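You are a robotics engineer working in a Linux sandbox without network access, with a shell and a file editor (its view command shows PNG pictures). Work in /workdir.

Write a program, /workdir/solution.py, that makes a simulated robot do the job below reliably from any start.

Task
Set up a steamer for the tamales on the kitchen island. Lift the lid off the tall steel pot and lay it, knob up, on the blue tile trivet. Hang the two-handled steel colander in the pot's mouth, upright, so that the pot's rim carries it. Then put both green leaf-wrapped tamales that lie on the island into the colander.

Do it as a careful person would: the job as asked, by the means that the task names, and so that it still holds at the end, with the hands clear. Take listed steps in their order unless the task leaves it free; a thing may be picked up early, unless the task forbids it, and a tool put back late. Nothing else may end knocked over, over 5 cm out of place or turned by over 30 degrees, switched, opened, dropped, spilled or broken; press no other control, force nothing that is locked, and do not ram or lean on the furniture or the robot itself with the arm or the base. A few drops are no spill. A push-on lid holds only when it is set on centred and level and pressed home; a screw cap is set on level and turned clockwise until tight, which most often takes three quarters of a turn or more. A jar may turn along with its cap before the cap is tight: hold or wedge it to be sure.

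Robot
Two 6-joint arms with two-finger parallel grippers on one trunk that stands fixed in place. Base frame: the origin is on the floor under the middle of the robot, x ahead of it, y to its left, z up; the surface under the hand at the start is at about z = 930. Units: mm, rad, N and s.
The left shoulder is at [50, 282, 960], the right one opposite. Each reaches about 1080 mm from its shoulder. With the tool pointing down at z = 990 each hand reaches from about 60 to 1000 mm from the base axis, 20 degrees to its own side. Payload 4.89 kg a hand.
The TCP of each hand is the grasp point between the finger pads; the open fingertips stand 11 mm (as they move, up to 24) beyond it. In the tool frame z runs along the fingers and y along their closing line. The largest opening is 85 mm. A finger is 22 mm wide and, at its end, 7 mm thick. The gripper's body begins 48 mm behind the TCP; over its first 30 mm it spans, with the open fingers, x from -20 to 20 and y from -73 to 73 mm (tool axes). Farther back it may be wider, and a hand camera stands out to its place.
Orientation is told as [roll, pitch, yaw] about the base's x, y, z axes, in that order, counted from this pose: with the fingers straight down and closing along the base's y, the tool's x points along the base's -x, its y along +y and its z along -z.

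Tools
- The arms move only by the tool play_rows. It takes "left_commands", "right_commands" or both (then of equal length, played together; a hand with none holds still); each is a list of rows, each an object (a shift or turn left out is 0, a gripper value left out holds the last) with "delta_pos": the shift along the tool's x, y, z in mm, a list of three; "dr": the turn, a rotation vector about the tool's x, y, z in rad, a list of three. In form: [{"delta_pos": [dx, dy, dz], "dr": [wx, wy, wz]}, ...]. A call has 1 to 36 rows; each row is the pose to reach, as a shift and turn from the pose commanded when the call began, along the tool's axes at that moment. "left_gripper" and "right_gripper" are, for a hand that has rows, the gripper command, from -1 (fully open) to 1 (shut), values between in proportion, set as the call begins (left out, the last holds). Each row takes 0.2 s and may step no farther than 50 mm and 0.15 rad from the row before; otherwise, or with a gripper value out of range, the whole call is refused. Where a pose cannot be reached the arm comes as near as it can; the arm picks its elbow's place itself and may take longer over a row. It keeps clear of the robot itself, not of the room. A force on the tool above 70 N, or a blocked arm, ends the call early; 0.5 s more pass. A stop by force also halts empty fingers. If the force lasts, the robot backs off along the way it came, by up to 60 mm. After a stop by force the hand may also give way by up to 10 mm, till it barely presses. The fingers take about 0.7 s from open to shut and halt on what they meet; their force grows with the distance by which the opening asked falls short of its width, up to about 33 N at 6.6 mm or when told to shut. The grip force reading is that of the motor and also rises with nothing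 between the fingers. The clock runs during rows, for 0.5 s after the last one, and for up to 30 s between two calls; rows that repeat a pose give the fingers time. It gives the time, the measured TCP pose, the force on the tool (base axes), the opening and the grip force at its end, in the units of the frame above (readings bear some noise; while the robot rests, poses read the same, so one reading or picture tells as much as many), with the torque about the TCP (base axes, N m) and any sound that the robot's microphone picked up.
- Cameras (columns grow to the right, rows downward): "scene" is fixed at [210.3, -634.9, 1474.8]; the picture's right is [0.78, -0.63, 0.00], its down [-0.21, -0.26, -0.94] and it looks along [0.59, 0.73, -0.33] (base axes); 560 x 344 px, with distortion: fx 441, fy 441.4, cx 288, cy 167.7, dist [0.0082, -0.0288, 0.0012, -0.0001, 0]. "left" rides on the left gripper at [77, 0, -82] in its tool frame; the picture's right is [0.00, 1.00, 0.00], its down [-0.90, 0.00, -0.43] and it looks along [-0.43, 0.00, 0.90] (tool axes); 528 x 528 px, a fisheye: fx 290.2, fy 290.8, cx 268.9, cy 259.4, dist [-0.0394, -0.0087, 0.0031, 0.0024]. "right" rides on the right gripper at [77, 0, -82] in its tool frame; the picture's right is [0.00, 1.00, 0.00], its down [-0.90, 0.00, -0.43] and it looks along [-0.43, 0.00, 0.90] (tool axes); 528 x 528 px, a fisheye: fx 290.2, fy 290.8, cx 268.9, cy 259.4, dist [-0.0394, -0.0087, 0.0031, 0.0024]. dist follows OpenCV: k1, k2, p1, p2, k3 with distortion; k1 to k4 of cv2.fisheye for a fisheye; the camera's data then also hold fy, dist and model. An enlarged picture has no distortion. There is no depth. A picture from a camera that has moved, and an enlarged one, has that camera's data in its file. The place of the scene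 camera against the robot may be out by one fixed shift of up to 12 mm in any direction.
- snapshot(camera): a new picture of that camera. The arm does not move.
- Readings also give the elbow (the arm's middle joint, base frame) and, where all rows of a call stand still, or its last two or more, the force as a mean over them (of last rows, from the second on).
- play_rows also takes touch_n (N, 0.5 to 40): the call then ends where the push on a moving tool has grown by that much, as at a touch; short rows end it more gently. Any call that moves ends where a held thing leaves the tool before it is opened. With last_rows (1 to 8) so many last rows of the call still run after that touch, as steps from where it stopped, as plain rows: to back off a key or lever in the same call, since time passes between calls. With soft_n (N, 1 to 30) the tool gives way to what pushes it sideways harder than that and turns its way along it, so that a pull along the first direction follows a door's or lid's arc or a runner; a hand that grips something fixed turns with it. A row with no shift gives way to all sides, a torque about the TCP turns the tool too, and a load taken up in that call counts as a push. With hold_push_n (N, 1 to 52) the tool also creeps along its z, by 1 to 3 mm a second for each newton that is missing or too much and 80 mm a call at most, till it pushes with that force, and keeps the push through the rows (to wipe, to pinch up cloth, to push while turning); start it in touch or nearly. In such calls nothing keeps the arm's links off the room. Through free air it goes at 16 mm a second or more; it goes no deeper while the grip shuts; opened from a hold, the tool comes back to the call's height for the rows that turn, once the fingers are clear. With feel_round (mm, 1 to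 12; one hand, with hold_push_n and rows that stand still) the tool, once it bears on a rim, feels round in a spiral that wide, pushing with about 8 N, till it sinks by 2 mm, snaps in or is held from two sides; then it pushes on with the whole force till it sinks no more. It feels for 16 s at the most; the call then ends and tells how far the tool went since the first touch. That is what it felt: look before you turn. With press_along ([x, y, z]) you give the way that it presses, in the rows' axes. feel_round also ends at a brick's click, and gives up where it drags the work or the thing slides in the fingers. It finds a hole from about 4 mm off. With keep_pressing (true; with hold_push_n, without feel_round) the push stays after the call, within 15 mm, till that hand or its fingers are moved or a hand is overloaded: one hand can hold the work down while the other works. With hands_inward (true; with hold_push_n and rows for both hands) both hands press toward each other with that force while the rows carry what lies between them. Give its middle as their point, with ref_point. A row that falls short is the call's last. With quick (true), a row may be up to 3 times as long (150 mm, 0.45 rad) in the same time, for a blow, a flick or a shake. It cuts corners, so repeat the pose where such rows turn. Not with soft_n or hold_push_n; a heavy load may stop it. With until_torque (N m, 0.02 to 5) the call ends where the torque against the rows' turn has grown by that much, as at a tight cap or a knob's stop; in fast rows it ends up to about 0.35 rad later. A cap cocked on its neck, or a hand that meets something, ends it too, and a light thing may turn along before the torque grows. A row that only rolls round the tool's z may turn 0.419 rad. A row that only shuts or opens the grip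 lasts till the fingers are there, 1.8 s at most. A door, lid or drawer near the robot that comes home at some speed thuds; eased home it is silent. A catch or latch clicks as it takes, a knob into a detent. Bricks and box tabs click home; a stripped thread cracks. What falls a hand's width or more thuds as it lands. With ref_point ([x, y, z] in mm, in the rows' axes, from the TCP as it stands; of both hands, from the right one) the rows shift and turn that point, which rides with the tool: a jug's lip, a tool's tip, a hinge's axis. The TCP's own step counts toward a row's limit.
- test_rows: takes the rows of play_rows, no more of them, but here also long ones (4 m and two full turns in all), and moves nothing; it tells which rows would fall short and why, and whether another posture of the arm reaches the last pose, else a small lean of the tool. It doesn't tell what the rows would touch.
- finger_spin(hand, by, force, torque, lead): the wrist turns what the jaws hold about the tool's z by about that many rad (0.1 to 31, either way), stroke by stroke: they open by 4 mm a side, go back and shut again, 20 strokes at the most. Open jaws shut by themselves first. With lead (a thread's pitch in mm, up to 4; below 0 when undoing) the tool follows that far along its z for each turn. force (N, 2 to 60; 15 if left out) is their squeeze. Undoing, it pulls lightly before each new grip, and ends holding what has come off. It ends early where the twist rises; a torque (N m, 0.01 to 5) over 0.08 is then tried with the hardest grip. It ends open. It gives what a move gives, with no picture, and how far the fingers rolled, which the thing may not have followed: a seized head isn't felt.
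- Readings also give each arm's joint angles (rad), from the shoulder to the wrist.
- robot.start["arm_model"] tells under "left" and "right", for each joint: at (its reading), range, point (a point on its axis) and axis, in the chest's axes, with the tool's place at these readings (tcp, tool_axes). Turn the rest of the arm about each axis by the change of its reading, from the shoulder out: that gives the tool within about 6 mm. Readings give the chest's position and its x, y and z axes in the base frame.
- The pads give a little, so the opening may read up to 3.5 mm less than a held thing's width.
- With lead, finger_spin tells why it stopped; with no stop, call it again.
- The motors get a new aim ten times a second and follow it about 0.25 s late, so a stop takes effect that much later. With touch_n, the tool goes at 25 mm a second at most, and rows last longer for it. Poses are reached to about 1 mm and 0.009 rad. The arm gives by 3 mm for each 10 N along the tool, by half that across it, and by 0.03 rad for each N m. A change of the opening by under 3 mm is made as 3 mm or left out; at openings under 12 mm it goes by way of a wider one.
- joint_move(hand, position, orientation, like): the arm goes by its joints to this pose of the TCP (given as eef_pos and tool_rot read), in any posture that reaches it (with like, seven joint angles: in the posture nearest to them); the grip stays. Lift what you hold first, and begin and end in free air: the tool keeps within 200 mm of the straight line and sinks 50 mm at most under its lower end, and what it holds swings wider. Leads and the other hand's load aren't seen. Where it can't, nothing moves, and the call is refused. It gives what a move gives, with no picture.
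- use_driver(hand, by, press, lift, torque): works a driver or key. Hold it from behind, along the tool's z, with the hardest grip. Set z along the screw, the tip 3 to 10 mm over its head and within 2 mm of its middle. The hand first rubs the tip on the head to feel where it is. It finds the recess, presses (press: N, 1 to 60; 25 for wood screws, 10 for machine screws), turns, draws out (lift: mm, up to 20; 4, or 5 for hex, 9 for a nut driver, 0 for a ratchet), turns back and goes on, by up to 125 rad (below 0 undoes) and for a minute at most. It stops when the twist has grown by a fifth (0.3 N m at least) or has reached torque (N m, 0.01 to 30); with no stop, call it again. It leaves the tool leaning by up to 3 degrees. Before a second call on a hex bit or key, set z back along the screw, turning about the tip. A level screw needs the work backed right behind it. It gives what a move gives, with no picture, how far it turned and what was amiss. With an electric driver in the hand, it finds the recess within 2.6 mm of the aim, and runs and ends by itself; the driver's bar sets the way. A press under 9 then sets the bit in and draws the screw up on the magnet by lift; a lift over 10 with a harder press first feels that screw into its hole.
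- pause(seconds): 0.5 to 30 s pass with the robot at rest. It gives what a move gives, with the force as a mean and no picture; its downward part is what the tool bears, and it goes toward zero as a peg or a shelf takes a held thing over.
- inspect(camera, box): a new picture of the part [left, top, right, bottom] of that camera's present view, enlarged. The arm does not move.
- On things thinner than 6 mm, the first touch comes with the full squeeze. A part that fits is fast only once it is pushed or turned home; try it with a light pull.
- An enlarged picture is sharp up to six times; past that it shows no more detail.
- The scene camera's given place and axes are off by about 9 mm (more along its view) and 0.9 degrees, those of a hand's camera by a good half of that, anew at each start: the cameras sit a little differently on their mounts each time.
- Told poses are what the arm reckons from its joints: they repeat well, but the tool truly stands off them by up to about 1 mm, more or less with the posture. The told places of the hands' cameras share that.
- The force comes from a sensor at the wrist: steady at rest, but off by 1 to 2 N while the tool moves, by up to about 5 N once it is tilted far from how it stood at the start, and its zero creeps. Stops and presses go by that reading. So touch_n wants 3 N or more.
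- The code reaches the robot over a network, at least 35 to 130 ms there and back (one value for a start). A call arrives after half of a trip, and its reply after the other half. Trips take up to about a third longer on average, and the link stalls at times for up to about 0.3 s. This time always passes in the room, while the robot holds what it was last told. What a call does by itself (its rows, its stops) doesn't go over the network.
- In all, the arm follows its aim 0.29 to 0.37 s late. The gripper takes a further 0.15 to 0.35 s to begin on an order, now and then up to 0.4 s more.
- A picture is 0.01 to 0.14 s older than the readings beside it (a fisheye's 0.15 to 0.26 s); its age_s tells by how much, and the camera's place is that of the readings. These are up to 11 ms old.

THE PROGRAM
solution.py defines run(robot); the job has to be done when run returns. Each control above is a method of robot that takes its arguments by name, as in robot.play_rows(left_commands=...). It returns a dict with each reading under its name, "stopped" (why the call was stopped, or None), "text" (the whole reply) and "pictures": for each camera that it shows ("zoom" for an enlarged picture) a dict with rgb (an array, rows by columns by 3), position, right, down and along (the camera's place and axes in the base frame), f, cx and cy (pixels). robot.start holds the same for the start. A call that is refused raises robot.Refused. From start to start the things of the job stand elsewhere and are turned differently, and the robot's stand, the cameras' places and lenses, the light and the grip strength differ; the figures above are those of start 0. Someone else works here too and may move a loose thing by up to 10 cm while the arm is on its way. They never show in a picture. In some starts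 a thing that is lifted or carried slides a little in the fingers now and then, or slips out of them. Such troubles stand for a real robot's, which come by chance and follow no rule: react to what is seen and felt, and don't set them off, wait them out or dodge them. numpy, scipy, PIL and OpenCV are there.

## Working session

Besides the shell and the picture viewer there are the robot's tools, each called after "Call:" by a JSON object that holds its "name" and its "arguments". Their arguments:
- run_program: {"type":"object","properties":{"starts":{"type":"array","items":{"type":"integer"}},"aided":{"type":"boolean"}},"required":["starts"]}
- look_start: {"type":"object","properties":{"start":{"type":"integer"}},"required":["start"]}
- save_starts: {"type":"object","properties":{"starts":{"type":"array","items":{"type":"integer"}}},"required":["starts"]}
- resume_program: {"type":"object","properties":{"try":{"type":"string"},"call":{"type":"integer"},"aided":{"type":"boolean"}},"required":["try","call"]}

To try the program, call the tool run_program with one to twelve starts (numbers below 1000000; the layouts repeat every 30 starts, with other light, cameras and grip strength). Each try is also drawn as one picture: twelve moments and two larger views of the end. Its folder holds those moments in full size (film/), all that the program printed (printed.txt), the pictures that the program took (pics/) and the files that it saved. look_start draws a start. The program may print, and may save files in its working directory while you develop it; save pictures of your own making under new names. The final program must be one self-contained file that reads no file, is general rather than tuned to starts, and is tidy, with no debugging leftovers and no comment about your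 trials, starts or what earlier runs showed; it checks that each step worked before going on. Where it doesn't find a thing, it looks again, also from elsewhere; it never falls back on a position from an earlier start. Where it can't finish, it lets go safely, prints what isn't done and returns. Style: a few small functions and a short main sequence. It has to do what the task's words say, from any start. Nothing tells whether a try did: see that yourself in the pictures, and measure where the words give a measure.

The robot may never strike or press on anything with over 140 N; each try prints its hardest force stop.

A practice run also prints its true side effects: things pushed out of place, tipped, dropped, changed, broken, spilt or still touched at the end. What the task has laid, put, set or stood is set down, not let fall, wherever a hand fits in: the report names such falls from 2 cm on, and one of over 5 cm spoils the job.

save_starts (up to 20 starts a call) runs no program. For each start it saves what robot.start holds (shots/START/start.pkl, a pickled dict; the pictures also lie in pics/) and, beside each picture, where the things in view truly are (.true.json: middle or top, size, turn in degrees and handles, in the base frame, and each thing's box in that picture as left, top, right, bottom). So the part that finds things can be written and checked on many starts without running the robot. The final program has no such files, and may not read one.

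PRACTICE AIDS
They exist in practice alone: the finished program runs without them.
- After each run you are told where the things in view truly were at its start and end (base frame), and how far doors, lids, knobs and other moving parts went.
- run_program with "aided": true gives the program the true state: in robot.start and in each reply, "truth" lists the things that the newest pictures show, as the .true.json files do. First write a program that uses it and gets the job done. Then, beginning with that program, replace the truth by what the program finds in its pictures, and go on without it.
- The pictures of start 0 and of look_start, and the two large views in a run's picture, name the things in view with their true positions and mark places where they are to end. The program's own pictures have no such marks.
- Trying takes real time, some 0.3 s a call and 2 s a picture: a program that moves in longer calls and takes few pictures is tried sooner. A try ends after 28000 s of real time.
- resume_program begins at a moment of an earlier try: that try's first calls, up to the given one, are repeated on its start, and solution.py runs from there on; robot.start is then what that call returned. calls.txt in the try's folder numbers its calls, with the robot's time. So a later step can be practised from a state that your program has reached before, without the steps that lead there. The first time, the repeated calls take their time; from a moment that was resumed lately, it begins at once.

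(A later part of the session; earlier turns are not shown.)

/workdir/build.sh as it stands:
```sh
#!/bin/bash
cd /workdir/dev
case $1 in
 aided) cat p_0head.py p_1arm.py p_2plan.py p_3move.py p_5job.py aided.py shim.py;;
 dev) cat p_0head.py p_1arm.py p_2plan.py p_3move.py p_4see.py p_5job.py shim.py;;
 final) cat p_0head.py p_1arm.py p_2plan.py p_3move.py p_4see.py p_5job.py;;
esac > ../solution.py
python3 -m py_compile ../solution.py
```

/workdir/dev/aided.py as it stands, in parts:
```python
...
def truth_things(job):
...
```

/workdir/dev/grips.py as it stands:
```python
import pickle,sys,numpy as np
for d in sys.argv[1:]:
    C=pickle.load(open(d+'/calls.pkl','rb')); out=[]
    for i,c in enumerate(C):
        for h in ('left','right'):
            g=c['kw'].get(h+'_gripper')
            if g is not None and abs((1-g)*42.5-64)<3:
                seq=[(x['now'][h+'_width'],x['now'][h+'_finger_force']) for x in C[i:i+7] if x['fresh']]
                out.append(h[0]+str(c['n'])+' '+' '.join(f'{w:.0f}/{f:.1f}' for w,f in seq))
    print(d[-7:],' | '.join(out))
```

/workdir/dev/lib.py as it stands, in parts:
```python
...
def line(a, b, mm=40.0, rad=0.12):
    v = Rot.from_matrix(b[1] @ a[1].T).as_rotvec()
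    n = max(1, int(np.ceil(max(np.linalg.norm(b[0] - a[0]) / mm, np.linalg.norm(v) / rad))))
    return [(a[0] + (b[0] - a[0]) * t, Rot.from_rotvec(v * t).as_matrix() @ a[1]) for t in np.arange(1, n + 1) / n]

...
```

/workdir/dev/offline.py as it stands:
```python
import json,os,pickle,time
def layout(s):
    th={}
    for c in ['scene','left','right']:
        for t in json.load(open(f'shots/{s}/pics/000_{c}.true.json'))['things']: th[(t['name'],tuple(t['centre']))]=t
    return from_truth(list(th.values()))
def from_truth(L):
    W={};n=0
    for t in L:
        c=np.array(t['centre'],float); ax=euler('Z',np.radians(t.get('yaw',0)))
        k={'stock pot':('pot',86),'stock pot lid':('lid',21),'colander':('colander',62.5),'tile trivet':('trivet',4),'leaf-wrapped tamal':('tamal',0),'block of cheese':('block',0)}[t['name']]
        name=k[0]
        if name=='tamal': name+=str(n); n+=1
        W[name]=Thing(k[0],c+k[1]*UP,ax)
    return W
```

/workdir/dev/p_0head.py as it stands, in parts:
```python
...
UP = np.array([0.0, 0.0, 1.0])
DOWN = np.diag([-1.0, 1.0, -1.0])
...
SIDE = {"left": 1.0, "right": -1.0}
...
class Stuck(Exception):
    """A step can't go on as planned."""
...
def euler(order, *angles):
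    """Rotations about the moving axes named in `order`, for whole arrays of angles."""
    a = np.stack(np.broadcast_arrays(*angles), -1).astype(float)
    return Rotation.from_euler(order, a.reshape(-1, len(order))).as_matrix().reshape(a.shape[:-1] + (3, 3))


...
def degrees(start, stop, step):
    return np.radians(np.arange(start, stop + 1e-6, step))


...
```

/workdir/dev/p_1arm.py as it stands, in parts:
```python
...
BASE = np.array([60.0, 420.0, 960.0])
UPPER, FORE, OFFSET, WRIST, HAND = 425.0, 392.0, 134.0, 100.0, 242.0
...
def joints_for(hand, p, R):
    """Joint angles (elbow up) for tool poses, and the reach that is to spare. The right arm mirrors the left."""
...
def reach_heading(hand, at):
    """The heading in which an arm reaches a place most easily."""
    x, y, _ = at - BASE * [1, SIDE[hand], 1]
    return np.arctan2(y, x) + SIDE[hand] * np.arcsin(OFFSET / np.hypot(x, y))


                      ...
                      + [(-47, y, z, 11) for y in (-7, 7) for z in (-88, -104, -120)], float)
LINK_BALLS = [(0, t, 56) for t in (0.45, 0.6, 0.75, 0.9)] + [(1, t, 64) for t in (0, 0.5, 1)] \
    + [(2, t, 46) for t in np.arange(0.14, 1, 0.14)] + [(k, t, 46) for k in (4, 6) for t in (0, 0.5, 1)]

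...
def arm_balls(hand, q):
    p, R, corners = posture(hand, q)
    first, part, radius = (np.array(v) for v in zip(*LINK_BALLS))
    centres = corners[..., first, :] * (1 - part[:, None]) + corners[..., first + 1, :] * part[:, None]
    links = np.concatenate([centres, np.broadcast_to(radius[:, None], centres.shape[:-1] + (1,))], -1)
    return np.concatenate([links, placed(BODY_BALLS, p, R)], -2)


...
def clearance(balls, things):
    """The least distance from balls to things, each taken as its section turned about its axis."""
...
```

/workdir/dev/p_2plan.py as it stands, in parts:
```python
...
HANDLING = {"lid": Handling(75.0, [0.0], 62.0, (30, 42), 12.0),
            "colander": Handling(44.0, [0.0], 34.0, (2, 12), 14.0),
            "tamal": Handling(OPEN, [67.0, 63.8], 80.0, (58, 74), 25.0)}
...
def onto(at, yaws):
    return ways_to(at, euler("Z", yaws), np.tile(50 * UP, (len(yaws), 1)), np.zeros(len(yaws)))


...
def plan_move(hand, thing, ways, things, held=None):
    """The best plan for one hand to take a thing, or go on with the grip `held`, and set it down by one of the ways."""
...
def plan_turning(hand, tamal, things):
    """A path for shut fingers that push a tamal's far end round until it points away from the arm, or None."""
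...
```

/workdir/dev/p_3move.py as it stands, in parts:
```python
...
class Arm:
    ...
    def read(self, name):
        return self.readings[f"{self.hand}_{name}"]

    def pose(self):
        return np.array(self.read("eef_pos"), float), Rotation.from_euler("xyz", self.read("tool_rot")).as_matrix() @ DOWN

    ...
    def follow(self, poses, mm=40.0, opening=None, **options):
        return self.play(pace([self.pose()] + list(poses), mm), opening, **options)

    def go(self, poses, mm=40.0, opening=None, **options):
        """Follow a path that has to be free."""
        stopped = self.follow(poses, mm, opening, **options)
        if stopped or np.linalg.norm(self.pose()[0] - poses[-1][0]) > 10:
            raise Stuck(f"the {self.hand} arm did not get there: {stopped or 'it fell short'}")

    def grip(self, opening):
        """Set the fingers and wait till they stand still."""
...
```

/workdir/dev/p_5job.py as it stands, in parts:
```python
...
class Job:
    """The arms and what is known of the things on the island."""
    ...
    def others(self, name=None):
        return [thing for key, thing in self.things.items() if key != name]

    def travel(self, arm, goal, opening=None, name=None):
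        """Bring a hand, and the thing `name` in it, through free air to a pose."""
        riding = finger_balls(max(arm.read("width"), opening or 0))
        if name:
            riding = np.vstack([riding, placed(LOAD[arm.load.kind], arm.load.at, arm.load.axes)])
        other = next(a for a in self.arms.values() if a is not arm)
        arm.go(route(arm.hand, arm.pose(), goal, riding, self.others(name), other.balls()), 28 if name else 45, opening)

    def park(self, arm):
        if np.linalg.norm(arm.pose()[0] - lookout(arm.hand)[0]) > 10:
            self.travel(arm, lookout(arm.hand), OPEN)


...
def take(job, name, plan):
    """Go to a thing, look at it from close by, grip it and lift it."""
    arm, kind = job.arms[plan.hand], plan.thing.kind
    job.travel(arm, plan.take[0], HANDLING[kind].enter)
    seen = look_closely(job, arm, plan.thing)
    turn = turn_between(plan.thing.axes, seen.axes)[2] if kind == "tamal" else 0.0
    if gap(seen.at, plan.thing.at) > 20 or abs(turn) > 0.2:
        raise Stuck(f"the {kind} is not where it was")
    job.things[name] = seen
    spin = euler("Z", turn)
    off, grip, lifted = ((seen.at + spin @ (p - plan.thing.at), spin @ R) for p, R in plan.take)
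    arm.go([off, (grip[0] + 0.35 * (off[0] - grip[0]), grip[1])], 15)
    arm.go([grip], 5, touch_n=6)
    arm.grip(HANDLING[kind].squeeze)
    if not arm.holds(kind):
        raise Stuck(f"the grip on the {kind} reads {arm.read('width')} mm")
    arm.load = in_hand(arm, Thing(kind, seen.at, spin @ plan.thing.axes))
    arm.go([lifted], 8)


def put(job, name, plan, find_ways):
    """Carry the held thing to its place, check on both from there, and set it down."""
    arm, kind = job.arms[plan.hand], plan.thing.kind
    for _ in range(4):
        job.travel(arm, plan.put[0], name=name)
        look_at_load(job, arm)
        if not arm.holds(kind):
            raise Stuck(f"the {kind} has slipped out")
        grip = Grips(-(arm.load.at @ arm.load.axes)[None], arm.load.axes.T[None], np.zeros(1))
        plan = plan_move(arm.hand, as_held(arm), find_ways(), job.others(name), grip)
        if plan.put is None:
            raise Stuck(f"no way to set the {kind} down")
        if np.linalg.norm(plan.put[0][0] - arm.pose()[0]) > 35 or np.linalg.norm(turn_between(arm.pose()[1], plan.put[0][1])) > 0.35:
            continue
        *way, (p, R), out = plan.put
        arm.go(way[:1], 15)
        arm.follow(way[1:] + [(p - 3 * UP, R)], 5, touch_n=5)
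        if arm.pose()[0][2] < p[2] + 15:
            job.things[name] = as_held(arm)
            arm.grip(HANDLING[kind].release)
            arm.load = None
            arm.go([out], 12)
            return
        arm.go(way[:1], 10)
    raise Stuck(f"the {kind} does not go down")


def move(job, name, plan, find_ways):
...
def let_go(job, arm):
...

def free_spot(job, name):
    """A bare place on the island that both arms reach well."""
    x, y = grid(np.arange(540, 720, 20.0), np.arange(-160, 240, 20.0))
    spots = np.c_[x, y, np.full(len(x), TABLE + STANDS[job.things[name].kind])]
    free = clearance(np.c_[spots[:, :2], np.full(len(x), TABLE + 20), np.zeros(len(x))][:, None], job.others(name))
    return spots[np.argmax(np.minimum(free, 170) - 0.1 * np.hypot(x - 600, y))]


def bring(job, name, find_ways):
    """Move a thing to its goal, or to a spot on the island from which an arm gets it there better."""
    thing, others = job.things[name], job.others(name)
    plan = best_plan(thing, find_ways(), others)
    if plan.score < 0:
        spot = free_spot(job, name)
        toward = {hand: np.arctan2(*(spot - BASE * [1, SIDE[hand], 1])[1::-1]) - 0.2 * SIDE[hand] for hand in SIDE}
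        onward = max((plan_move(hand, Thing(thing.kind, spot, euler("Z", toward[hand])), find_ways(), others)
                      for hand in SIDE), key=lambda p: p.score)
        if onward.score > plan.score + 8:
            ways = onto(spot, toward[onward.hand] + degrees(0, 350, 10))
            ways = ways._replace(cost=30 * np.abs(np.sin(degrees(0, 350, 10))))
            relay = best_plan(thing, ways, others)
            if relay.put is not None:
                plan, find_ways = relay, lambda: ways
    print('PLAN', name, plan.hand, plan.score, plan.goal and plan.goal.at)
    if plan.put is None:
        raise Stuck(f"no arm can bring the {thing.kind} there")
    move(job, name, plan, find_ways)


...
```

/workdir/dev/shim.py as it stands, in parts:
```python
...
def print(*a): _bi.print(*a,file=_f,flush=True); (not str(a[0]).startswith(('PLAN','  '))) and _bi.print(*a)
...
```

```bash
cd /workdir && python3 - <<'E'
p=open('dev/p_1arm.py').read()
p=p.replace('''    """The heading in which an arm reaches a place most easily."""
    x, y, _ = at - BASE * [1, SIDE[hand], 1]
    return np.arctan2(y, x) + SIDE[hand] * np.arcsin(OFFSET / np.hypot(x, y))
''','''    """The heading from an arm's shoulder to a place."""
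    return np.arctan2(at[1] - SIDE[hand] * BASE[1], at[0] - BASE[0])
''')
open('dev/p_1arm.py','w').write(p)
p=open('dev/p_5job.py').read()
p=p.replace("toward = {hand: np.arctan2(*(spot - BASE * [1, SIDE[hand], 1])[1::-1]) - 0.2 * SIDE[hand] for hand in SIDE}","toward = {hand: reach_heading(hand, spot) for hand in SIDE}")
p=p.replace('''    arm.grip(HANDLING[kind].squeeze)
    if not''','''    for opening in HANDLING[kind].squeeze:
        if arm.read("finger_force") < 5:
            arm.grip(opening)
    if not''')
p=p.replace('''[(p - 3 * UP, R)], 5, touch_n=5)
        if arm.pose()[0][2] < p[2] + 15:''','''[(p - 5 * UP, R)], 5, touch_n=5)
        if arm.pose()[0][2] < p[2] + HANDLING[kind].short:''')
p=p.replace('''    if plan.put is None:
        raise Stuck(f"no arm can bring the {thing.kind} there")
    move(job, name, plan, find_ways)
''','''    if plan.put is not None:
        move(job, name, plan, find_ways)
    elif thing.kind == "tamal":
        turn_round(job, name)
    else:
        raise Stuck(f"no arm can bring the {thing.kind} there")
''')
p=p.replace('''def free_spot(''','''def turn_round(job, name):
    """Push a tamal that no hand can grip as it lies into line with an arm."""
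    tamal = job.things[name]
    for hand in sorted(SIDE, key=lambda hand: -SIDE[hand] * tamal.at[1]):
        path, arm = plan_turning(hand, tamal, job.others(name)), job.arms[hand]
        if path:
            job.travel(arm, path[0], 0.0)
            if not arm.follow(path[1:2], 5, touch_n=5):
                arm.follow(path[2:-1], 5, touch_n=8)
            p, R = arm.pose()
            arm.go([(p + path[-1][0] - path[-2][0], R)], 10)
            return job.park(arm)
    raise Stuck("no arm reaches the tamal")


def free_spot(''')
open('dev/p_5job.py','w').write(p)
E
./build.sh aided && echo ok
```

```text
ok
```

Call:
{"name": "run_program", "arguments": {"starts": [7,10,11,12,13,14,15,16,17,18], "aided": true}}

```text
start 7: the program ran to its end; ended at 285 s after 130 calls; force stops 0; side effects: none; picture: runs/009_start7/film.png
truly, at the start (base frame, mm): stock pot lid middle [799.0, 100.0, 1123.0], turned 90.0 degrees; tile trivet middle [918.0, 402.0, 934.0], turned -162.0 degrees; colander middle [501.0, 153.0, 992.0], turned 95.0 degrees; stock pot middle [799.0, 100.0, 1016.0], turned 90.0 degrees; leaf-wrapped tamal middle [437.0, -180.0, 944.0], turned 68.0 degrees; leaf-wrapped tamal middle [995.0, 18.0, 944.0], turned 45.0 degrees
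truly, at the end (base frame, mm): stock pot lid middle [918.0, 400.0, 965.0], turned 130.0 degrees; tile trivet middle [918.0, 402.0, 934.0], turned -162.0 degrees; colander middle [799.0, 100.0, 1087.0], turned 60.0 degrees; stock pot middle [799.0, 100.0, 1016.0], turned 90.0 degrees; leaf-wrapped tamal middle [798.0, 99.0, 1079.0], turned 134.0 degrees; leaf-wrapped tamal middle [796.0, 94.0, 1108.0], turned 61.0 degrees; block of cheese middle [499.0, 420.0, 950.0]
the right arm did not get there: stopped in row 4 (right hand): the held thing left the tool; the commanded pose is now the measured one
the right arm did not get there: stopped in row 4 (right hand): the held thing left the tool; the commanded pose is now the measured one
the right arm did not get there: stopped in row 7 (right hand): the held thing left the tool; the commanded pose is now the measured one
done

start 10: the program ran to its end; ended at 223 s after 106 calls; force stops 0; side effects: none; picture: runs/009_start10/film.png
truly, at the start (base frame, mm): stock pot lid middle [921.0, 72.0, 1123.0], turned -94.0 degrees; tile trivet middle [810.0, 383.0, 934.0], turned -78.0 degrees; colander middle [518.0, -39.0, 992.0], turned 86.0 degrees; stock pot middle [921.0, 72.0, 1016.0], turned -94.0 degrees; leaf-wrapped tamal middle [525.0, -313.0, 944.0], turned 161.0 degrees; leaf-wrapped tamal middle [1022.0, -283.0, 944.0], turned 0.0 degrees; block of cheese middle [530.0, 243.0, 950.0]
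truly, at the end (base frame, mm): stock pot lid middle [811.0, 383.0, 965.0], turned -120.0 degrees; tile trivet middle [810.0, 383.0, 934.0], turned -78.0 degrees; colander middle [921.0, 72.0, 1087.0], turned 70.0 degrees; stock pot middle [921.0, 72.0, 1016.0], turned -94.0 degrees; leaf-wrapped tamal middle [933.0, 72.0, 1077.0], turned 180.0 degrees; leaf-wrapped tamal middle [913.0, 75.0, 1100.0], turned -30.0 degrees
done

start 11: the program ran to its end; ended at 197 s after 94 calls; force stops 0; side effects: none; picture: runs/009_start11/film.png
truly, at the start (base frame, mm): stock pot lid middle [824.0, -79.0, 1123.0], turned 179.0 degrees; tile trivet middle [644.0, 314.0, 934.0], turned -176.0 degrees; colander middle [504.0, -94.0, 992.0], turned -3.0 degrees; stock pot middle [824.0, -79.0, 1016.0], turned 179.0 degrees; leaf-wrapped tamal middle [431.0, -336.0, 944.0], turned -171.0 degrees; leaf-wrapped tamal middle [828.0, -355.0, 944.0], turned -126.0 degrees; block of cheese middle [433.0, 220.0, 950.0]
truly, at the end (base frame, mm): stock pot lid middle [644.0, 316.0, 965.0], turned -130.0 degrees; tile trivet middle [644.0, 314.0, 934.0], turned -176.0 degrees; colander middle [825.0, -79.0, 1087.0], turned 60.0 degrees; stock pot middle [824.0, -79.0, 1016.0], turned 179.0 degrees; leaf-wrapped tamal middle [824.0, -79.0, 1079.0], turned -150.0 degrees; leaf-wrapped tamal middle [824.0, -80.0, 1107.0], turned -135.0 degrees
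the colander is not where it was
done

start 12: the program ran to its end; ended at 176 s after 82 calls; force stops 0; side effects: none; picture: runs/009_start12/film.png
truly, at the start (base frame, mm): stock pot lid middle [1005.0, 82.0, 1123.0], turned -178.0 degrees; tile trivet middle [850.0, 365.0, 934.0], turned 90.0 degrees; colander middle [552.0, 83.0, 992.0], turned 110.0 degrees; stock pot middle [1005.0, 82.0, 1016.0], turned -178.0 degrees; leaf-wrapped tamal middle [619.0, -166.0, 944.0], turned 168.0 degrees; leaf-wrapped tamal middle [856.0, -204.0, 944.0], turned 145.0 degrees
truly, at the end (base frame, mm): stock pot lid middle [851.0, 364.0, 965.0], turned 160.0 degrees; tile trivet middle [850.0, 365.0, 934.0], turned 90.0 degrees; colander middle [1007.0, 82.0, 1087.0], turned 80.0 degrees; stock pot middle [1005.0, 82.0, 1016.0], turned -178.0 degrees; leaf-wrapped tamal middle [1020.0, 79.0, 1078.0], turned 179.0 degrees; leaf-wrapped tamal middle [996.0, 85.0, 1100.0], turned 158.0 degrees; block of cheese middle [580.0, 405.0, 950.0]
the left arm did not get there: stopped in row 23 (left hand): the held thing left the tool; the commanded pose is now the measured one
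done

start 13: the program ran to its end; ended at 189 s after 88 calls; force stops 0; side effects: none; picture: runs/009_start13/film.png
truly, at the start (base frame, mm): stock pot lid middle [850.0, 158.0, 1123.0], turned 178.0 degrees; tile trivet middle [837.0, 445.0, 934.0], turned 133.0 degrees; colander middle [513.0, 209.0, 992.0], turned 90.0 degrees; stock pot middle [850.0, 158.0, 1016.0], turned 178.0 degrees; leaf-wrapped tamal middle [552.0, -155.0, 944.0], turned 2.0 degrees; leaf-wrapped tamal middle [740.0, -188.0, 944.0], turned 12.0 degrees
truly, at the end (base frame, mm): stock pot lid middle [836.0, 445.0, 965.0], turned 180.0 degrees; tile trivet middle [837.0, 445.0, 934.0], turned 133.0 degrees; colander middle [850.0, 157.0, 1087.0], turned 50.0 degrees; stock pot middle [850.0, 158.0, 1016.0], turned 178.0 degrees; leaf-wrapped tamal middle [851.0, 157.0, 1079.0], turned 0.0 degrees; leaf-wrapped tamal middle [851.0, 157.0, 1107.0], turned 30.0 degrees; block of cheese middle [530.0, 480.0, 950.0]
done

start 14: the program crashed; ended at 256 s after 111 calls; force stops 0; side effects: none; picture: runs/009_start14/film.png
truly, at the start (base frame, mm): stock pot lid middle [906.0, 41.0, 1123.0], turned 175.0 degrees; tile trivet middle [827.0, 385.0, 934.0], turned 51.0 degrees; colander middle [511.0, 20.0, 992.0], turned 90.0 degrees; stock pot middle [906.0, 41.0, 1016.0], turned 175.0 degrees; leaf-wrapped tamal middle [646.0, -232.0, 944.0], turned 139.0 degrees; leaf-wrapped tamal middle [1018.0, -167.0, 944.0], turned -57.0 degrees; block of cheese middle [481.0, 320.0, 950.0]
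truly, at the end (base frame, mm): stock pot lid middle [826.0, 384.0, 965.0], turned -117.0 degrees; tile trivet middle [827.0, 385.0, 934.0], turned 51.0 degrees; colander middle [906.0, 40.0, 1087.0], turned 110.0 degrees; stock pot middle [906.0, 41.0, 1016.0], turned 175.0 degrees; leaf-wrapped tamal middle [917.0, 35.0, 1078.0], turned 151.0 degrees; leaf-wrapped tamal middle [1063.0, -99.0, 944.0], turned -4.0 degrees; block of cheese middle [481.0, 320.0, 950.0]
the left arm did not get there: stopped in row 6 (left hand): the held thing left the tool; the commanded pose is now the measured one
Traceback (most recent call last):
  File "solution.py", line 690, in run
    try: _run(spy)
         ~~~~^^^^^
  File "solution.py", line 621, in run
    bring(job, loose[0], lambda: into_colander(things["colander"], 2 - len(loose)))
    ~~~~~^^^^^^^^^^^^^^^^^^^^^^^^^^^^^^^^^^^^^^^^^^^^^^^^^^^^^^^^^^^^^^^^^^^^^^^^^^
  File "solution.py", line 596, in bring
    turn_round(job, name)
    ~~~~~~~~~~^^^^^^^^^^^
  File "solution.py", line 566, in turn_round
    raise Stuck("no arm reaches the tamal")
<run_path>.Stuck: no arm reaches the tamal

start 15: the program ran to its end; ended at 232 s after 99 calls; force stops 0; side effects: none; picture: runs/009_start15/film.png
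truly, at the start (base frame, mm): stock pot lid middle [965.0, 15.0, 1123.0], turned -8.0 degrees; tile trivet middle [677.0, 239.0, 934.0], turned 83.0 degrees; colander middle [490.0, -27.0, 992.0], turned -92.0 degrees; stock pot middle [965.0, 15.0, 1016.0], turned -8.0 degrees; leaf-wrapped tamal middle [430.0, -347.0, 944.0], turned 3.0 degrees; leaf-wrapped tamal middle [992.0, -348.0, 944.0], turned -125.0 degrees; block of cheese middle [530.0, 237.0, 950.0]
truly, at the end (base frame, mm): stock pot lid middle [677.0, 239.0, 965.0], turned -20.0 degrees; tile trivet middle [677.0, 239.0, 934.0], turned 83.0 degrees; colander middle [966.0, 16.0, 1087.0], turned -130.0 degrees; stock pot middle [965.0, 15.0, 1016.0], turned -8.0 degrees; leaf-wrapped tamal middle [982.0, 5.0, 1081.0], turned 2.0 degrees; leaf-wrapped tamal middle [957.0, 26.0, 1101.0], turned -150.0 degrees
the tamal is not where it was
done

start 16: the program ran to its end; ended at 177 s after 92 calls; force stops 0; side effects: none; picture: runs/009_start16/film.png
truly, at the start (base frame, mm): stock pot lid middle [871.0, 66.0, 1123.0], turned 80.0 degrees; tile trivet middle [800.0, 387.0, 934.0], turned 90.0 degrees; colander middle [499.0, 80.0, 992.0], turned 100.0 degrees; stock pot middle [871.0, 66.0, 1016.0], turned 80.0 degrees; leaf-wrapped tamal middle [504.0, -175.0, 944.0], turned -82.0 degrees; leaf-wrapped tamal middle [942.0, -223.0, 944.0], turned 25.0 degrees
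truly, at the end (base frame, mm): stock pot lid middle [797.0, 386.0, 965.0], turned 72.0 degrees; tile trivet middle [800.0, 387.0, 934.0], turned 90.0 degrees; colander middle [872.0, 66.0, 1087.0], turned 170.0 degrees; stock pot middle [871.0, 66.0, 1016.0], turned 80.0 degrees; leaf-wrapped tamal middle [870.0, 67.0, 1080.0], turned -30.0 degrees; leaf-wrapped tamal middle [871.0, 64.0, 1108.0], turned 46.0 degrees; block of cheese middle [530.0, 427.0, 950.0]
the tamal is not where it was
done

start 17: the program ran to its end; ended at 179 s after 86 calls; force stops 0; side effects: none; picture: runs/009_start17/film.png
truly, at the start (base frame, mm): stock pot lid middle [957.0, 163.0, 1123.0], turned -166.0 degrees; tile trivet middle [845.0, 418.0, 934.0], turned 100.0 degrees; colander middle [501.0, 172.0, 992.0], turned 117.0 degrees; stock pot middle [957.0, 163.0, 1016.0], turned -166.0 degrees; leaf-wrapped tamal middle [553.0, -169.0, 944.0], turned -8.0 degrees; leaf-wrapped tamal middle [682.0, -273.0, 944.0], turned -81.0 degrees
truly, at the end (base frame, mm): stock pot lid middle [845.0, 418.0, 965.0], turned 170.0 degrees; tile trivet middle [845.0, 418.0, 934.0], turned 100.0 degrees; colander middle [957.0, 163.0, 1087.0], turned -180.0 degrees; stock pot middle [957.0, 163.0, 1016.0], turned -166.0 degrees; leaf-wrapped tamal middle [957.0, 163.0, 1080.0], turned 0.0 degrees; leaf-wrapped tamal middle [955.0, 165.0, 1108.0], turned -30.0 degrees; block of cheese middle [530.0, 457.0, 950.0]
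done

start 18: the program ran to its end; ended at 212 s after 107 calls; force stops 0; side effects: none; picture: runs/009_start18/film.png
truly, at the start (base frame, mm): stock pot lid middle [934.0, 32.0, 1123.0], turned -91.0 degrees; tile trivet middle [953.0, 369.0, 934.0], turned -116.0 degrees; colander middle [586.0, 48.0, 992.0], turned 145.0 degrees; stock pot middle [934.0, 32.0, 1016.0], turned -91.0 degrees; leaf-wrapped tamal middle [706.0, -235.0, 944.0], turned 173.0 degrees; leaf-wrapped tamal middle [913.0, -312.0, 944.0], turned 95.0 degrees
truly, at the end (base frame, mm): stock pot lid middle [952.0, 368.0, 965.0], turned -100.0 degrees; tile trivet middle [953.0, 369.0, 934.0], turned -116.0 degrees; colander middle [934.0, 33.0, 1087.0], turned 109.0 degrees; stock pot middle [934.0, 32.0, 1016.0], turned -91.0 degrees; leaf-wrapped tamal middle [944.0, 19.0, 1082.0], turned -179.0 degrees; leaf-wrapped tamal middle [928.0, 38.0, 1103.0], turned 150.0 degrees
done
```

```bash
cd /workdir && python3 dev/events.py runs/009_start* 2>&1 | cut -c1-150 | grep -v "washeld True" | head -70; python3 dev/events.py runs/009_start{7,12,14} | grep -A1 "left the tool" | cut -c1-150; python3 dev/grips.py runs/009_start{7,12,14} | cut -c1-700; grep PLAN runs/009_start14/trace.txt
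```

```text
== runs/009_start10
== runs/009_start11
  29 73.9 MOVED colander [504 -94 992]->[ 532 -144  993] tilt 0 near 127 washeld False
  31 76.1 MOVED colander [ 532 -144  993]->[ 541 -160  992] tilt 0 near 120 washeld False
== runs/009_start12
  50 110.3 stopped in row 4 (left hand): the held thing left the tool; the comman {}
  63 132.7 MOVED ed tamal [1022   67 1083]->[1017   78 1079] tilt 16 near 92 washeld False
  75 163.4 stopped in row 23 (left hand): the held thing left the tool; the comma {}
== runs/009_start13
== runs/009_start14
  57 131.7 stopped in row 6 (left hand): the held thing left the tool; the comman {}
  86 194.7 in hand ed tamal [-37. -22. -33.] tilt 0->0 z 944.0
  93 213.0 in hand ed tamal [-23.  -1. -31.] tilt 0->0 z 944.0
  100 231.1 in hand ed tamal [-18.   3. -24.] tilt 0->0 z 944.0
  107 249.1 in hand ed tamal [-15.   7. -20.] tilt 0->0 z 944.0
== runs/009_start15
  21 51.6 stopped in row 11 (right hand): the force on the tool changed by as mu {'the right forearm leant on something, up to 8 N': ''}
  21 51.6 MOVED colander [490 -27 992]->[491 -32 996] tilt 4 near 327 washeld False
  23 54.5  {'the right forearm leant on something, up to 5 N': ''}
  24 56.4  {'the right forearm leant on something, up to 5 N': ''}
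  49 124.4 MOVED ed tamal [ 430 -347  944]->[ 462 -344  944] tilt 0 near 96 washeld False
  50 124.4 MOVED ed tamal [ 462 -344  944]->[ 483 -343  944] tilt 0 near 110 washeld False
  51 126.0 MOVED ed tamal [ 483 -343  944]->[ 524 -339  944] tilt 0 near 141 washeld False
  96 228.1 MOVED ed tamal [ 968   22 1104]->[ 957   26 1101] tilt 17 near 81 washeld False
== runs/009_start16
  45 95.5 MOVED ed tamal [ 504 -175  944]->[ 559 -161  944] tilt 0 near 94 washeld False
  47 97.0 MOVED ed tamal [ 559 -161  944]->[ 583 -156  944] tilt 0 near 110 washeld False
== runs/009_start17
== runs/009_start18
== runs/009_start7
  56 136.1 in hand ed tamal [-3.  0.  6.] tilt 0->2 z 1181.0
  73 169.1 stopped in row 4 (right hand): the held thing left the tool; the comma {}
  87 197.7 stopped in row 4 (right hand): the held thing left the tool; the comma {}
  102 230.4 stopped in row 7 (right hand): the held thing left the tool; the comma {}
  119 269.8 in hand ed tamal [-3.  1. 10.] tilt 0->12 z 1231.0
  73 169.1 stopped in row 4 (right hand): the held thing left the tool; the comma {}
  87 197.7 stopped in row 4 (right hand): the held thing left the tool; the comma {}
  102 230.4 stopped in row 7 (right hand): the held thing left the tool; the comma {}
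  119 269.8 in hand ed tamal [-3.  1. 10.] tilt 0->12 z 1231.0
--
  50 110.3 stopped in row 4 (left hand): the held thing left the tool; the comman {}
  61 129.9 MOVED ed tamal [1032   64 1104]->[1022   67 1084] tilt 20 near 25 washeld True
--
  75 163.4 stopped in row 23 (left hand): the held thing left the tool; the comma {}
  76 167.2 MOVED ed tamal [ 987   88 1183]->[ 996   85 1100] tilt 16 near 32 washeld True
--
  57 131.7 stopped in row 6 (left hand): the held thing left the tool; the comman {}
  57 131.7 MOVED ed tamal [ 636 -232  972]->[ 617 -225  944] tilt 0 near 170 washeld True
_start7 l22 63/0.1 63/0.1 63/0.0 85/0.0 85/0.1 | l53 66/8.5 66/8.8 66/7.0 66/7.3 66/7.1 | r116 66/7.8 66/7.7 66/7.5 66/7.7 66/7.5
start12 l21 63/0.1 63/0.1 63/0.0 85/0.0 45/0.1 | l53 66/5.9 66/5.9 66/5.2 66/5.4 66/5.0
start14 l22 62/0.0 62/0.1 62/0.1 85/0.0 85/0.0 | l70 66/7.5 66/7.4 66/7.6 66/6.5 66/6.9
PLAN lid left 8.551274503008559 [827. 385. 986.]
PLAN colander left 5.235167021175876 [ 906.   41. 1150.]
PLAN tamal0 left -0.05089362485063509 [ 916.82762879   33.7486656  1078.59384178]
PLAN tamal0 left 6.845690764121493 [ 916.82762879   33.7486656  1078.59384178]
PLAN tamal0 left -inf None
PLAN tamal0 left -inf None
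PLAN tamal0 left -inf None
PLAN tamal0 left -inf None
PLAN tamal0 left -inf None
```

```bash
cd /workdir && sed -i 's/abs((1-g)\*42.5-64)<3/abs((1-g)*42.5-67)<1/' dev/grips.py && python3 dev/grips.py runs/009_start{7,12,14,13} | cut -c1-900; cat > dev/t14.py <<'E'
exec(''.join(open('dev/'+f).read() for f in ['p_0head.py','p_1arm.py','p_2plan.py','offline.py']))
C=pickle.load(open('runs/009_start14/calls.pkl','rb'))
for c in C[83:]:
    n=c['now']; T=[ (t['centre'],t.get('yaw')) for t in (c['truth'] or []) if 'tamal' in t['name'] and t['centre'][2]<1030]
    if c['hand'] and n[c['hand']+'_eef_pos'][2]<1000: print(c['n'],c['hand'],n[c['hand']+'_eef_pos'],np.round(n[c['hand']+'_tool_rot'],2),n[c['hand']+'_wrist_force'],T,(c['stopped'] or '')[:20])
C=pickle.load(open('runs/009_start15/calls.pkl','rb'))
c=C[21]; n=c['now']; print(n['right_eef_pos'],n['right_tool_rot'],n['right_joint angles'],n['right_elbow'])
W=layout(15); p=np.array(n['right_eef_pos']); R=Rotation.from_euler('xyz',n['right_tool_rot']).as_matrix()@DOWN
q=joints_for('right',p,R)[0]; print(q); B=arm_balls('right',q)
for b in B[:19]: print(np.round(b),clearance(b[None],[W['colander']]).round())
E
python3 dev/t14.py
```

```text
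_start7 l51 68/3.0 68/2.8 66/8.5 66/8.8 66/7.0 66/7.3 | r71 69/6.4 69/6.4 68/3.9 68/3.2 81/0.0 81/0.1 81/0.1 | r85 69/5.8 69/5.3 68/2.6 68/3.0 81/0.1 81/0.0 81/0.0 | r99 70/9.8 70/10.8 70/9.8 67/4.0 67/4.1 80/0.1 80/0.0 | r114 68/2.5 68/2.4 66/7.8 66/7.7 66/7.5 66/7.7 66/7.5
start12 l50 77/0.4 67/2.9 67/2.8 66/5.9 66/5.9 66/5.2 66/5.4 | l72 69/4.3 69/5.3 68/4.1 64/13.1 68/0.7 81/0.2 81/0.1
start14 l54 69/7.1 69/7.4 68/4.7 67/0.0 80/0.0 80/0.1 80/0.1 | l68 68/2.3 68/2.8 66/7.5 66/7.4 66/7.6 66/6.5
start13 l50 68/1.9 68/1.8 66/6.6 66/6.9 66/5.9 66/6.2 | l72 68/2.0 68/3.0 66/7.3 66/7.4 66/7.0 66/6.7
85 right [972.3, -235.3, 961.7] [ 0.    0.73 -2.71] [-1.4, 0.3, 0.5] [([1018.0, -167.0, 944.0], -57.0)] 
86 right [1060.2, -198.3, 962.0] [ 0.    0.73 -2.71] [-1.6, 0.7, 0.4] [([1052.0, -131.0, 944.0], -26.0)] 
92 right [1039.3, -208.8, 958.2] [-0.01  0.94 -2.69] [-1.0, 0.6, 0.8] [([1052.0, -131.0, 944.0], -26.0)] 
93 right [1081.5, -174.3, 958.6] [-0.01  0.94 -2.7 ] [-1.7, -0.1, 0.2] [([1060.0, -113.0, 944.0], -13.0)] 
99 right [1062.2, -187.3, 957.3] [-0.    0.94 -2.67] [-1.4, 1.2, 0.6] [([1060.0, -113.0, 944.0], -13.0)] 
100 right [1088.4, -162.1, 957.8] [-0.    0.94 -2.68] [-1.8, 0.7, 0.3] [([1062.0, -104.0, 944.0], -7.0)] 
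106 right [1070.8, -176.6, 957.8] [ 0.    0.95 -2.65] [-1.3, 0.9, 0.7] [([1062.0, -104.0, 944.0], -7.0)] 
107 right [1090.5, -155.3, 958.1] [-0.01  0.94 -2.67] [-1.9, 0.1, 0.4] [([1063.0, -100.0, 944.0], -4.0)] 
[672.6, 239.7, 993.6] [-0.008, 0.838, 2.96] [0.843, 0.934, 0.0, 0.916, 2.381, 2.253, -2.314] [282.0, -160.0, 1213.0]
[ 0.84319144  0.93461059  0.91440999  2.37999283  2.25371125 -2.31303097]
[  59. -213. 1074.   56.] 196.0
[  93. -175. 1112.   56.] 200.0
[ 127. -137. 1149.   56.] 197.0
[ 162.  -98. 1187.   56.] 179.0
[ 184.  -73. 1213.   64.] 167.0
[ 236. -119. 1213.   64.] 142.0
[ 287. -165. 1213.   64.] 128.0
[ 322. -125. 1197.   46.] 112.0
[ 358.  -86. 1182.   46.] 85.0
[ 393.  -46. 1167.   46.] 68.0
[ 428.   -7. 1152.   46.] 62.0
[ 463.   32. 1137.   46.] 49.0
[ 498.   72. 1122.   46.] 23.0
[ 533.  111. 1107.   46.] 13.0
[ 549.  107. 1105.   46.] 11.0
[ 494.  156. 1105.   46.] 22.0
[ 438.  206. 1105.   46.] 62.0
[ 427.  193. 1095.   46.] 48.0
[ 461.  232. 1125.   46.] 91.0
```

```bash
cd /workdir && ls runs/009_start15/film runs/009_start15 | head -40; sed -n 18,26p runs/009_start15/calls.txt | cut -c1-200; python3 - <<'E'
import pickle
C=pickle.load(open('/workdir/runs/009_start15/calls.pkl','rb'))
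for c in C[16:26]: print(c['n'],c['name'],c['now']['clock'],c['now']['right_eef_pos'],c['now']['right_elbow'],[(t['centre'],t['tilt'],t['handles']) for t in c['truth'] if t['name']=='colander'])
E
```

```text
runs/009_start15:
calls.pkl
calls.txt
film
film.png
log.pkl
pics
printed.txt
solution.py
trace.txt

runs/009_start15/film:
00_0s.png
01_22s.png
02_47s.png
03_65s.png
04_81s.png
05_97s.png
06_122s.png
07_137s.png
08_157s.png
09_179s.png
10_211s.png
11_232s.png
18 47.5 s snapshot
19 47.6 s snapshot
20 48.6 s play_rows
21 51.6 s play_rows
22 53.5 s play_rows
23 54.5 s play_rows
24 56.4 s play_rows
25 64.5 s play_rows
26 66.8 s play_rows
16 play_rows 41.9 [949.5, 15.4, 1179.0] [401.0, -276.1, 1170.0] [([490.0, -27.0, 992.0], 0, [[486.0, -174.0, 1051.0], [494.0, 120.0, 1051.0]])]
17 play_rows 47.4 [670.5, 239.7, 1043.2] [275.2, -166.1, 1223.8] [([490.0, -27.0, 992.0], 0, [[486.0, -174.0, 1051.0], [494.0, 120.0, 1051.0]])]
18 snapshot 47.4 [670.5, 239.7, 1043.2] [275.2, -166.1, 1223.8] [([490.0, -27.0, 992.0], 0, [[486.0, -174.0, 1051.0], [494.0, 120.0, 1051.0]])]
19 snapshot 47.4 [670.5, 239.7, 1043.2] [275.2, -166.1, 1223.8] [([490.0, -27.0, 992.0], 0, [[486.0, -174.0, 1051.0], [494.0, 120.0, 1051.0]])]
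20 play_rows 48.6 [672.1, 238.8, 1042.3] [276.0, -167.1, 1224.0] [([490.0, -27.0, 992.0], 0, [[486.0, -174.0, 1051.0], [494.0, 120.0, 1051.0]])]
21 play_rows 51.6 [672.6, 239.7, 993.6] [282.0, -160.0, 1213.0] [([491.0, -32.0, 996.0], 4, [[489.0, -175.0, 1064.0], [494.0, 118.0, 1045.0]])]
22 play_rows 53.5 [671.1, 240.2, 993.7] [281.1, -159.9, 1212.9] [([492.0, -33.0, 996.0], 3, [[492.0, -176.0, 1062.0], [492.0, 118.0, 1046.0]])]
23 play_rows 54.5 [671.1, 240.2, 993.7] [281.1, -159.9, 1212.9] [([492.0, -33.0, 996.0], 3, [[492.0, -176.0, 1063.0], [492.0, 118.0, 1046.0]])]
24 play_rows 56.4 [616.5, 248.1, 1036.0] [249.1, -168.0, 1245.1] [([494.0, -36.0, 992.0], 0, [[501.0, -183.0, 1051.0], [487.0, 111.0, 1051.0]])]
25 play_rows 64.5 [573.0, -376.1, 1330.6] [-8.1, -382.0, 1378.0] [([494.0, -36.0, 992.0], 0, [[501.0, -183.0, 1051.0], [487.0, 111.0, 1051.0]])]
```

View /workdir/runs/009_start15/film/02_47s.png

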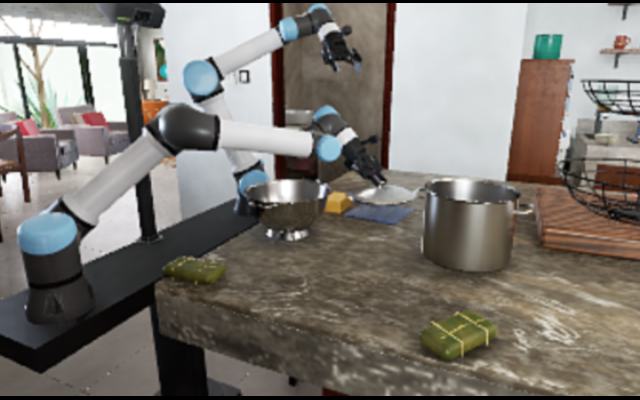

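```bash
cd /workdir && cat > dev/data.py <<'E'
import pickle,glob,cv2,numpy as np
def load(d):
    L=pickle.load(open(d+'/log.pkl','rb'))
    for e in L:
        e['pic']['rgb']=cv2.imdecode(e['pic']['png'],1)
    return L
def save(path,ims,cols,scale=1.0):
    ims=[cv2.resize(i if i.ndim==3 else np.dstack([i]*3),None,fx=scale,fy=scale,interpolation=cv2.INTER_AREA) for i in ims]
    h=max(i.shape[0] for i in ims); w=max(i.shape[1] for i in ims); rows=-(-len(ims)//cols)
    M=np.zeros((rows*h,cols*w,3),np.uint8)
    for k,i in enumerate(ims): M[k//cols*h:k//cols*h+i.shape[0],k%cols*w:k%cols*w+i.shape[1]]=i
    cv2.imwrite(path,M[...,::-1])
E
python3 - <<'E'
import sys; sys.path.insert(0,'dev')
from data import *
L=load('runs/009_start15')
print([(e['n'],e['tag'],e['cam']) for e in L])
print({k:v for k,v in L[1]['pic'].items() if k not in('rgb','png')})
sel=[e for e in L if e['n'] in (18,19)]
save('pics/a.png',[e['pic']['rgb'] for e in sel],2)
E
```

```text
[(0, 'start', 'scene'), (0, 'start', 'right'), (0, 'start', 'left'), (2, 'cal', 'left'), (5, 'cal', 'right'), (7, 'survey', 'left'), (8, 'survey', 'right'), (11, 'close lid', 'right'), (18, 'load lid', 'left'), (19, 'load lid', 'right'), (27, 'survey', 'left'), (28, 'survey', 'right'), (30, 'close colander', 'left'), (37, 'load colander', 'right'), (38, 'load colander', 'left'), (46, 'survey', 'left'), (47, 'survey', 'right'), (50, 'close tamal', 'left'), (56, 'survey', 'left'), (57, 'survey', 'right'), (60, 'close tamal', 'left'), (69, 'load tamal', 'right'), (70, 'load tamal', 'left'), (78, 'survey', 'left'), (79, 'survey', 'right'), (81, 'close tamal', 'right'), (90, 'load tamal', 'left'), (91, 'load tamal', 'right'), (98, 'survey', 'left'), (99, 'survey', 'right')]
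{'position': array([ 323.5, -253.7, 1383.6]), 'right': array([ 2.e-04,  1.e+00, -5.e-04]), 'down': array([9.015e-01, 1.000e-04, 4.328e-01]), 'along': array([ 4.328e-01, -6.000e-04, -9.015e-01]), 'f': 290.2, 'cx': 268.9, 'cy': 259.4, 'fy': 290.8, 'dist': array([-0.0394, -0.0087,  0.0031,  0.0024]), 'model': 'fisheye', 'age_s': 0.238}
```

View /workdir/pics/a.png

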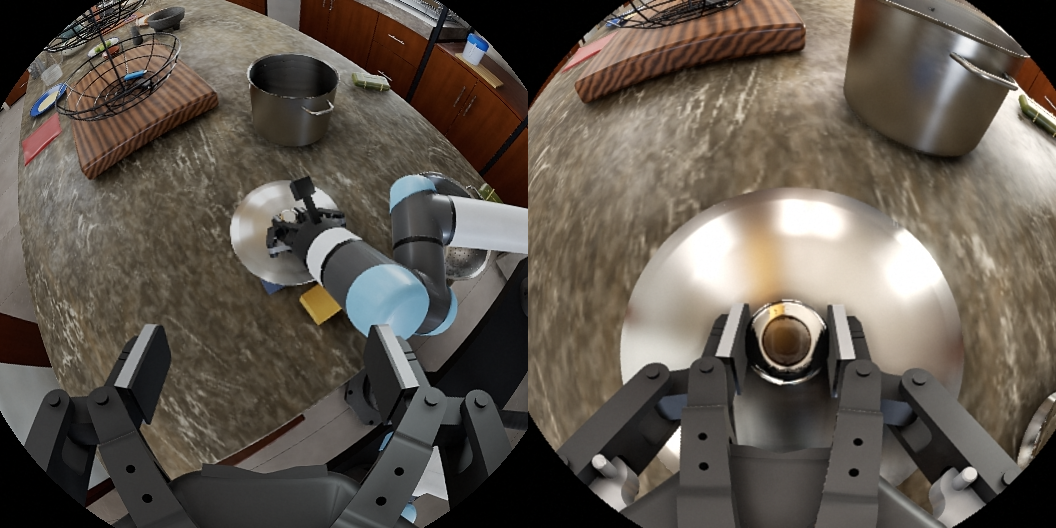

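```bash
cd /workdir && sed -n '/^def project/,/^def /p' dev/lib.py | head -30; cat > dev/v0.py <<'E'
import sys; sys.path.insert(0,'dev')
from data import *
exec(''.join(open('dev/'+f).read() for f in ['p_0head.py','p_1arm.py']))
def project(pic, pts):
    v=(pts-pic['position'])@np.c_[pic['right'],pic['down'],pic['along']]
    r=np.hypot(v[...,0],v[...,1])+1e-9; th=np.arctan2(r,v[...,2]); k=pic['dist']
    s=th*np.polyval([k[3],k[2],k[1],k[0],1],th*th)/r
    return np.stack([pic['cx']+pic['f']*s*v[...,0],pic['cy']+pic['fy']*s*v[...,1]],-1)
def plane(pic,at,axes,hx,hy,mm):
    u,v=np.meshgrid(np.arange(-hx,hx+.01,mm),np.arange(hy,-hy-.01,-mm))
    px=project(pic,at+u[...,None]*axes[:,0]+v[...,None]*axes[:,1]).astype(np.float32)
    return cv2.remap(pic['rgb'],px,None,cv2.INTER_LINEAR)
E
cat > dev/v1.py <<'E'
exec(open('dev/v0.py').read())
ims=[]
for d in sorted(glob.glob('runs/00[89]_start*')):
    for e in load(d):
        if e['tag']=='close tamal':
            p=np.array(e['now'][e['cam']+'_eef_pos'])
            t=min((t for t in e['truth'] if 'tamal' in t['name']),key=lambda t:np.linalg.norm(p-t['centre']))
            im=plane(e['pic'],np.array(t['centre'])+14*UP,euler('Z',np.radians(t['yaw'])),100,60,1)
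            cv2.rectangle(im,(35,25),(165,95),(255,0,0),1)
            for x in(70,100,130): cv2.line(im,(x,0),(x,20),(0,255,255),1)
            ims.append(im); break
save('pics/a.png',ims,5)
E
python3 dev/v1.py
```

```text
def project(pic, pts):
    d = (np.asarray(pts, float) - pic["position"]) @ np.array([pic["right"], pic["down"], pic["along"]]).T
    r = np.maximum(np.hypot(d[..., 0], d[..., 1]), 1e-9)
    k = pic.get("dist", np.zeros(5))
    if pic.get("model") == "fisheye":
        t = np.arctan2(r, d[..., 2]); t2 = t * t
        g = t * (1 + t2 * (k[0] + t2 * (k[1] + t2 * (k[2] + t2 * k[3]))))
    else:
        t = r / np.maximum(d[..., 2], 1e-3); t2 = np.minimum(t * t, 1.5)
        g = t * (1 + t2 * (k[0] + t2 * k[1]))
    return np.stack([pic["cx"] + pic["f"] * g * d[..., 0] / r, pic["cy"] + pic.get("fy", pic["f"]) * g * d[..., 1] / r], -1)

def zoom_on(robot, cam, pic, pt, half):
```

View /workdir/pics/a.png

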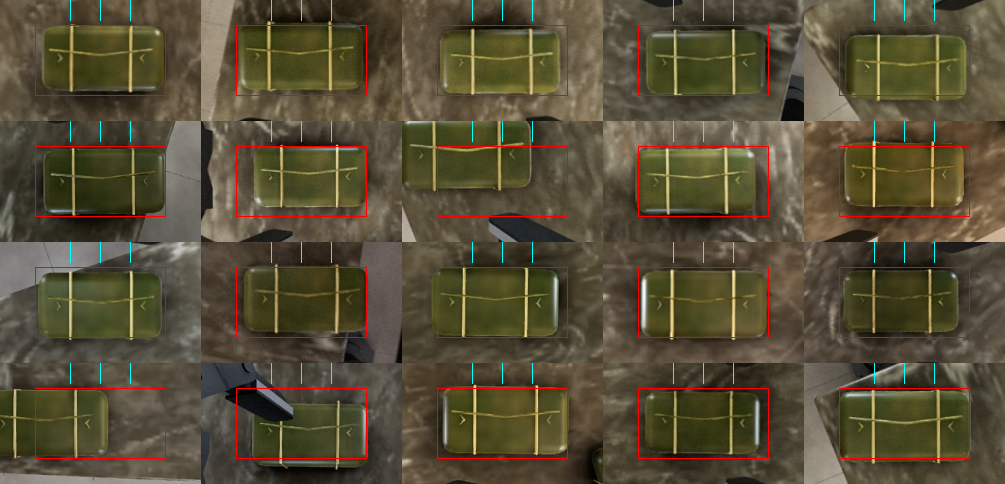

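```bash
cd /workdir && sed -i 's/(2, t, 46) for t in np.arange(0.14, 1, 0.14)\] + \[(k, t, 46) for k in (4, 6) for t in (0, 0.5, 1)\]/(2, t, 58) for t in np.arange(0.14, 1, 0.14)] + [(k, t, 50) for k in (4, 6) for t in (0, 0.5, 1)]/' dev/p_1arm.py && sed -i 's/(0, t, 56) for t in/(0, t, 60) for t in/' dev/p_1arm.py && grep -A1 LINK_BALLS\ = dev/p_1arm.py && cat > dev/e5.py <<'E'

def run(robot):
    job=Job(robot); job.things.update(truth_things(job)); W=job.things
    sq={850:61.5,957:60.5,921:59.5,934:58.5,871:57}[int(W['pot'].at[0])]
    HANDLING['tamal']=HANDLING['tamal']._replace(squeeze=[sq],widths=(40,80))
    name=min((n for n in W if 'tamal' in n),key=lambda n:abs(W[n].at[0]-650))
    pl=max((plan_move('right',e,onto(W[name].at,degrees(0,350,10)),job.others(name)) for e in [W[name],W[name]._replace(axes=W[name].axes*[-1,-1,1])]),key=lambda p:p.score)
    take(job,name,pl); a=job.arms['right']; print(sq,a.read('width'),a.read('finger_force')); let_go(job,a)
E
cd dev; cat p_0head.py p_1arm.py p_2plan.py p_3move.py p_5job.py aided.py e5.py shim.py > ../solution.py
```

```text
LINK_BALLS = [(0, t, 60) for t in (0.45, 0.6, 0.75, 0.9)] + [(1, t, 64) for t in (0, 0.5, 1)] \
    + [(2, t, 58) for t in np.arange(0.14, 1, 0.14)] + [(k, t, 50) for k in (4, 6) for t in (0, 0.5, 1)]
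```

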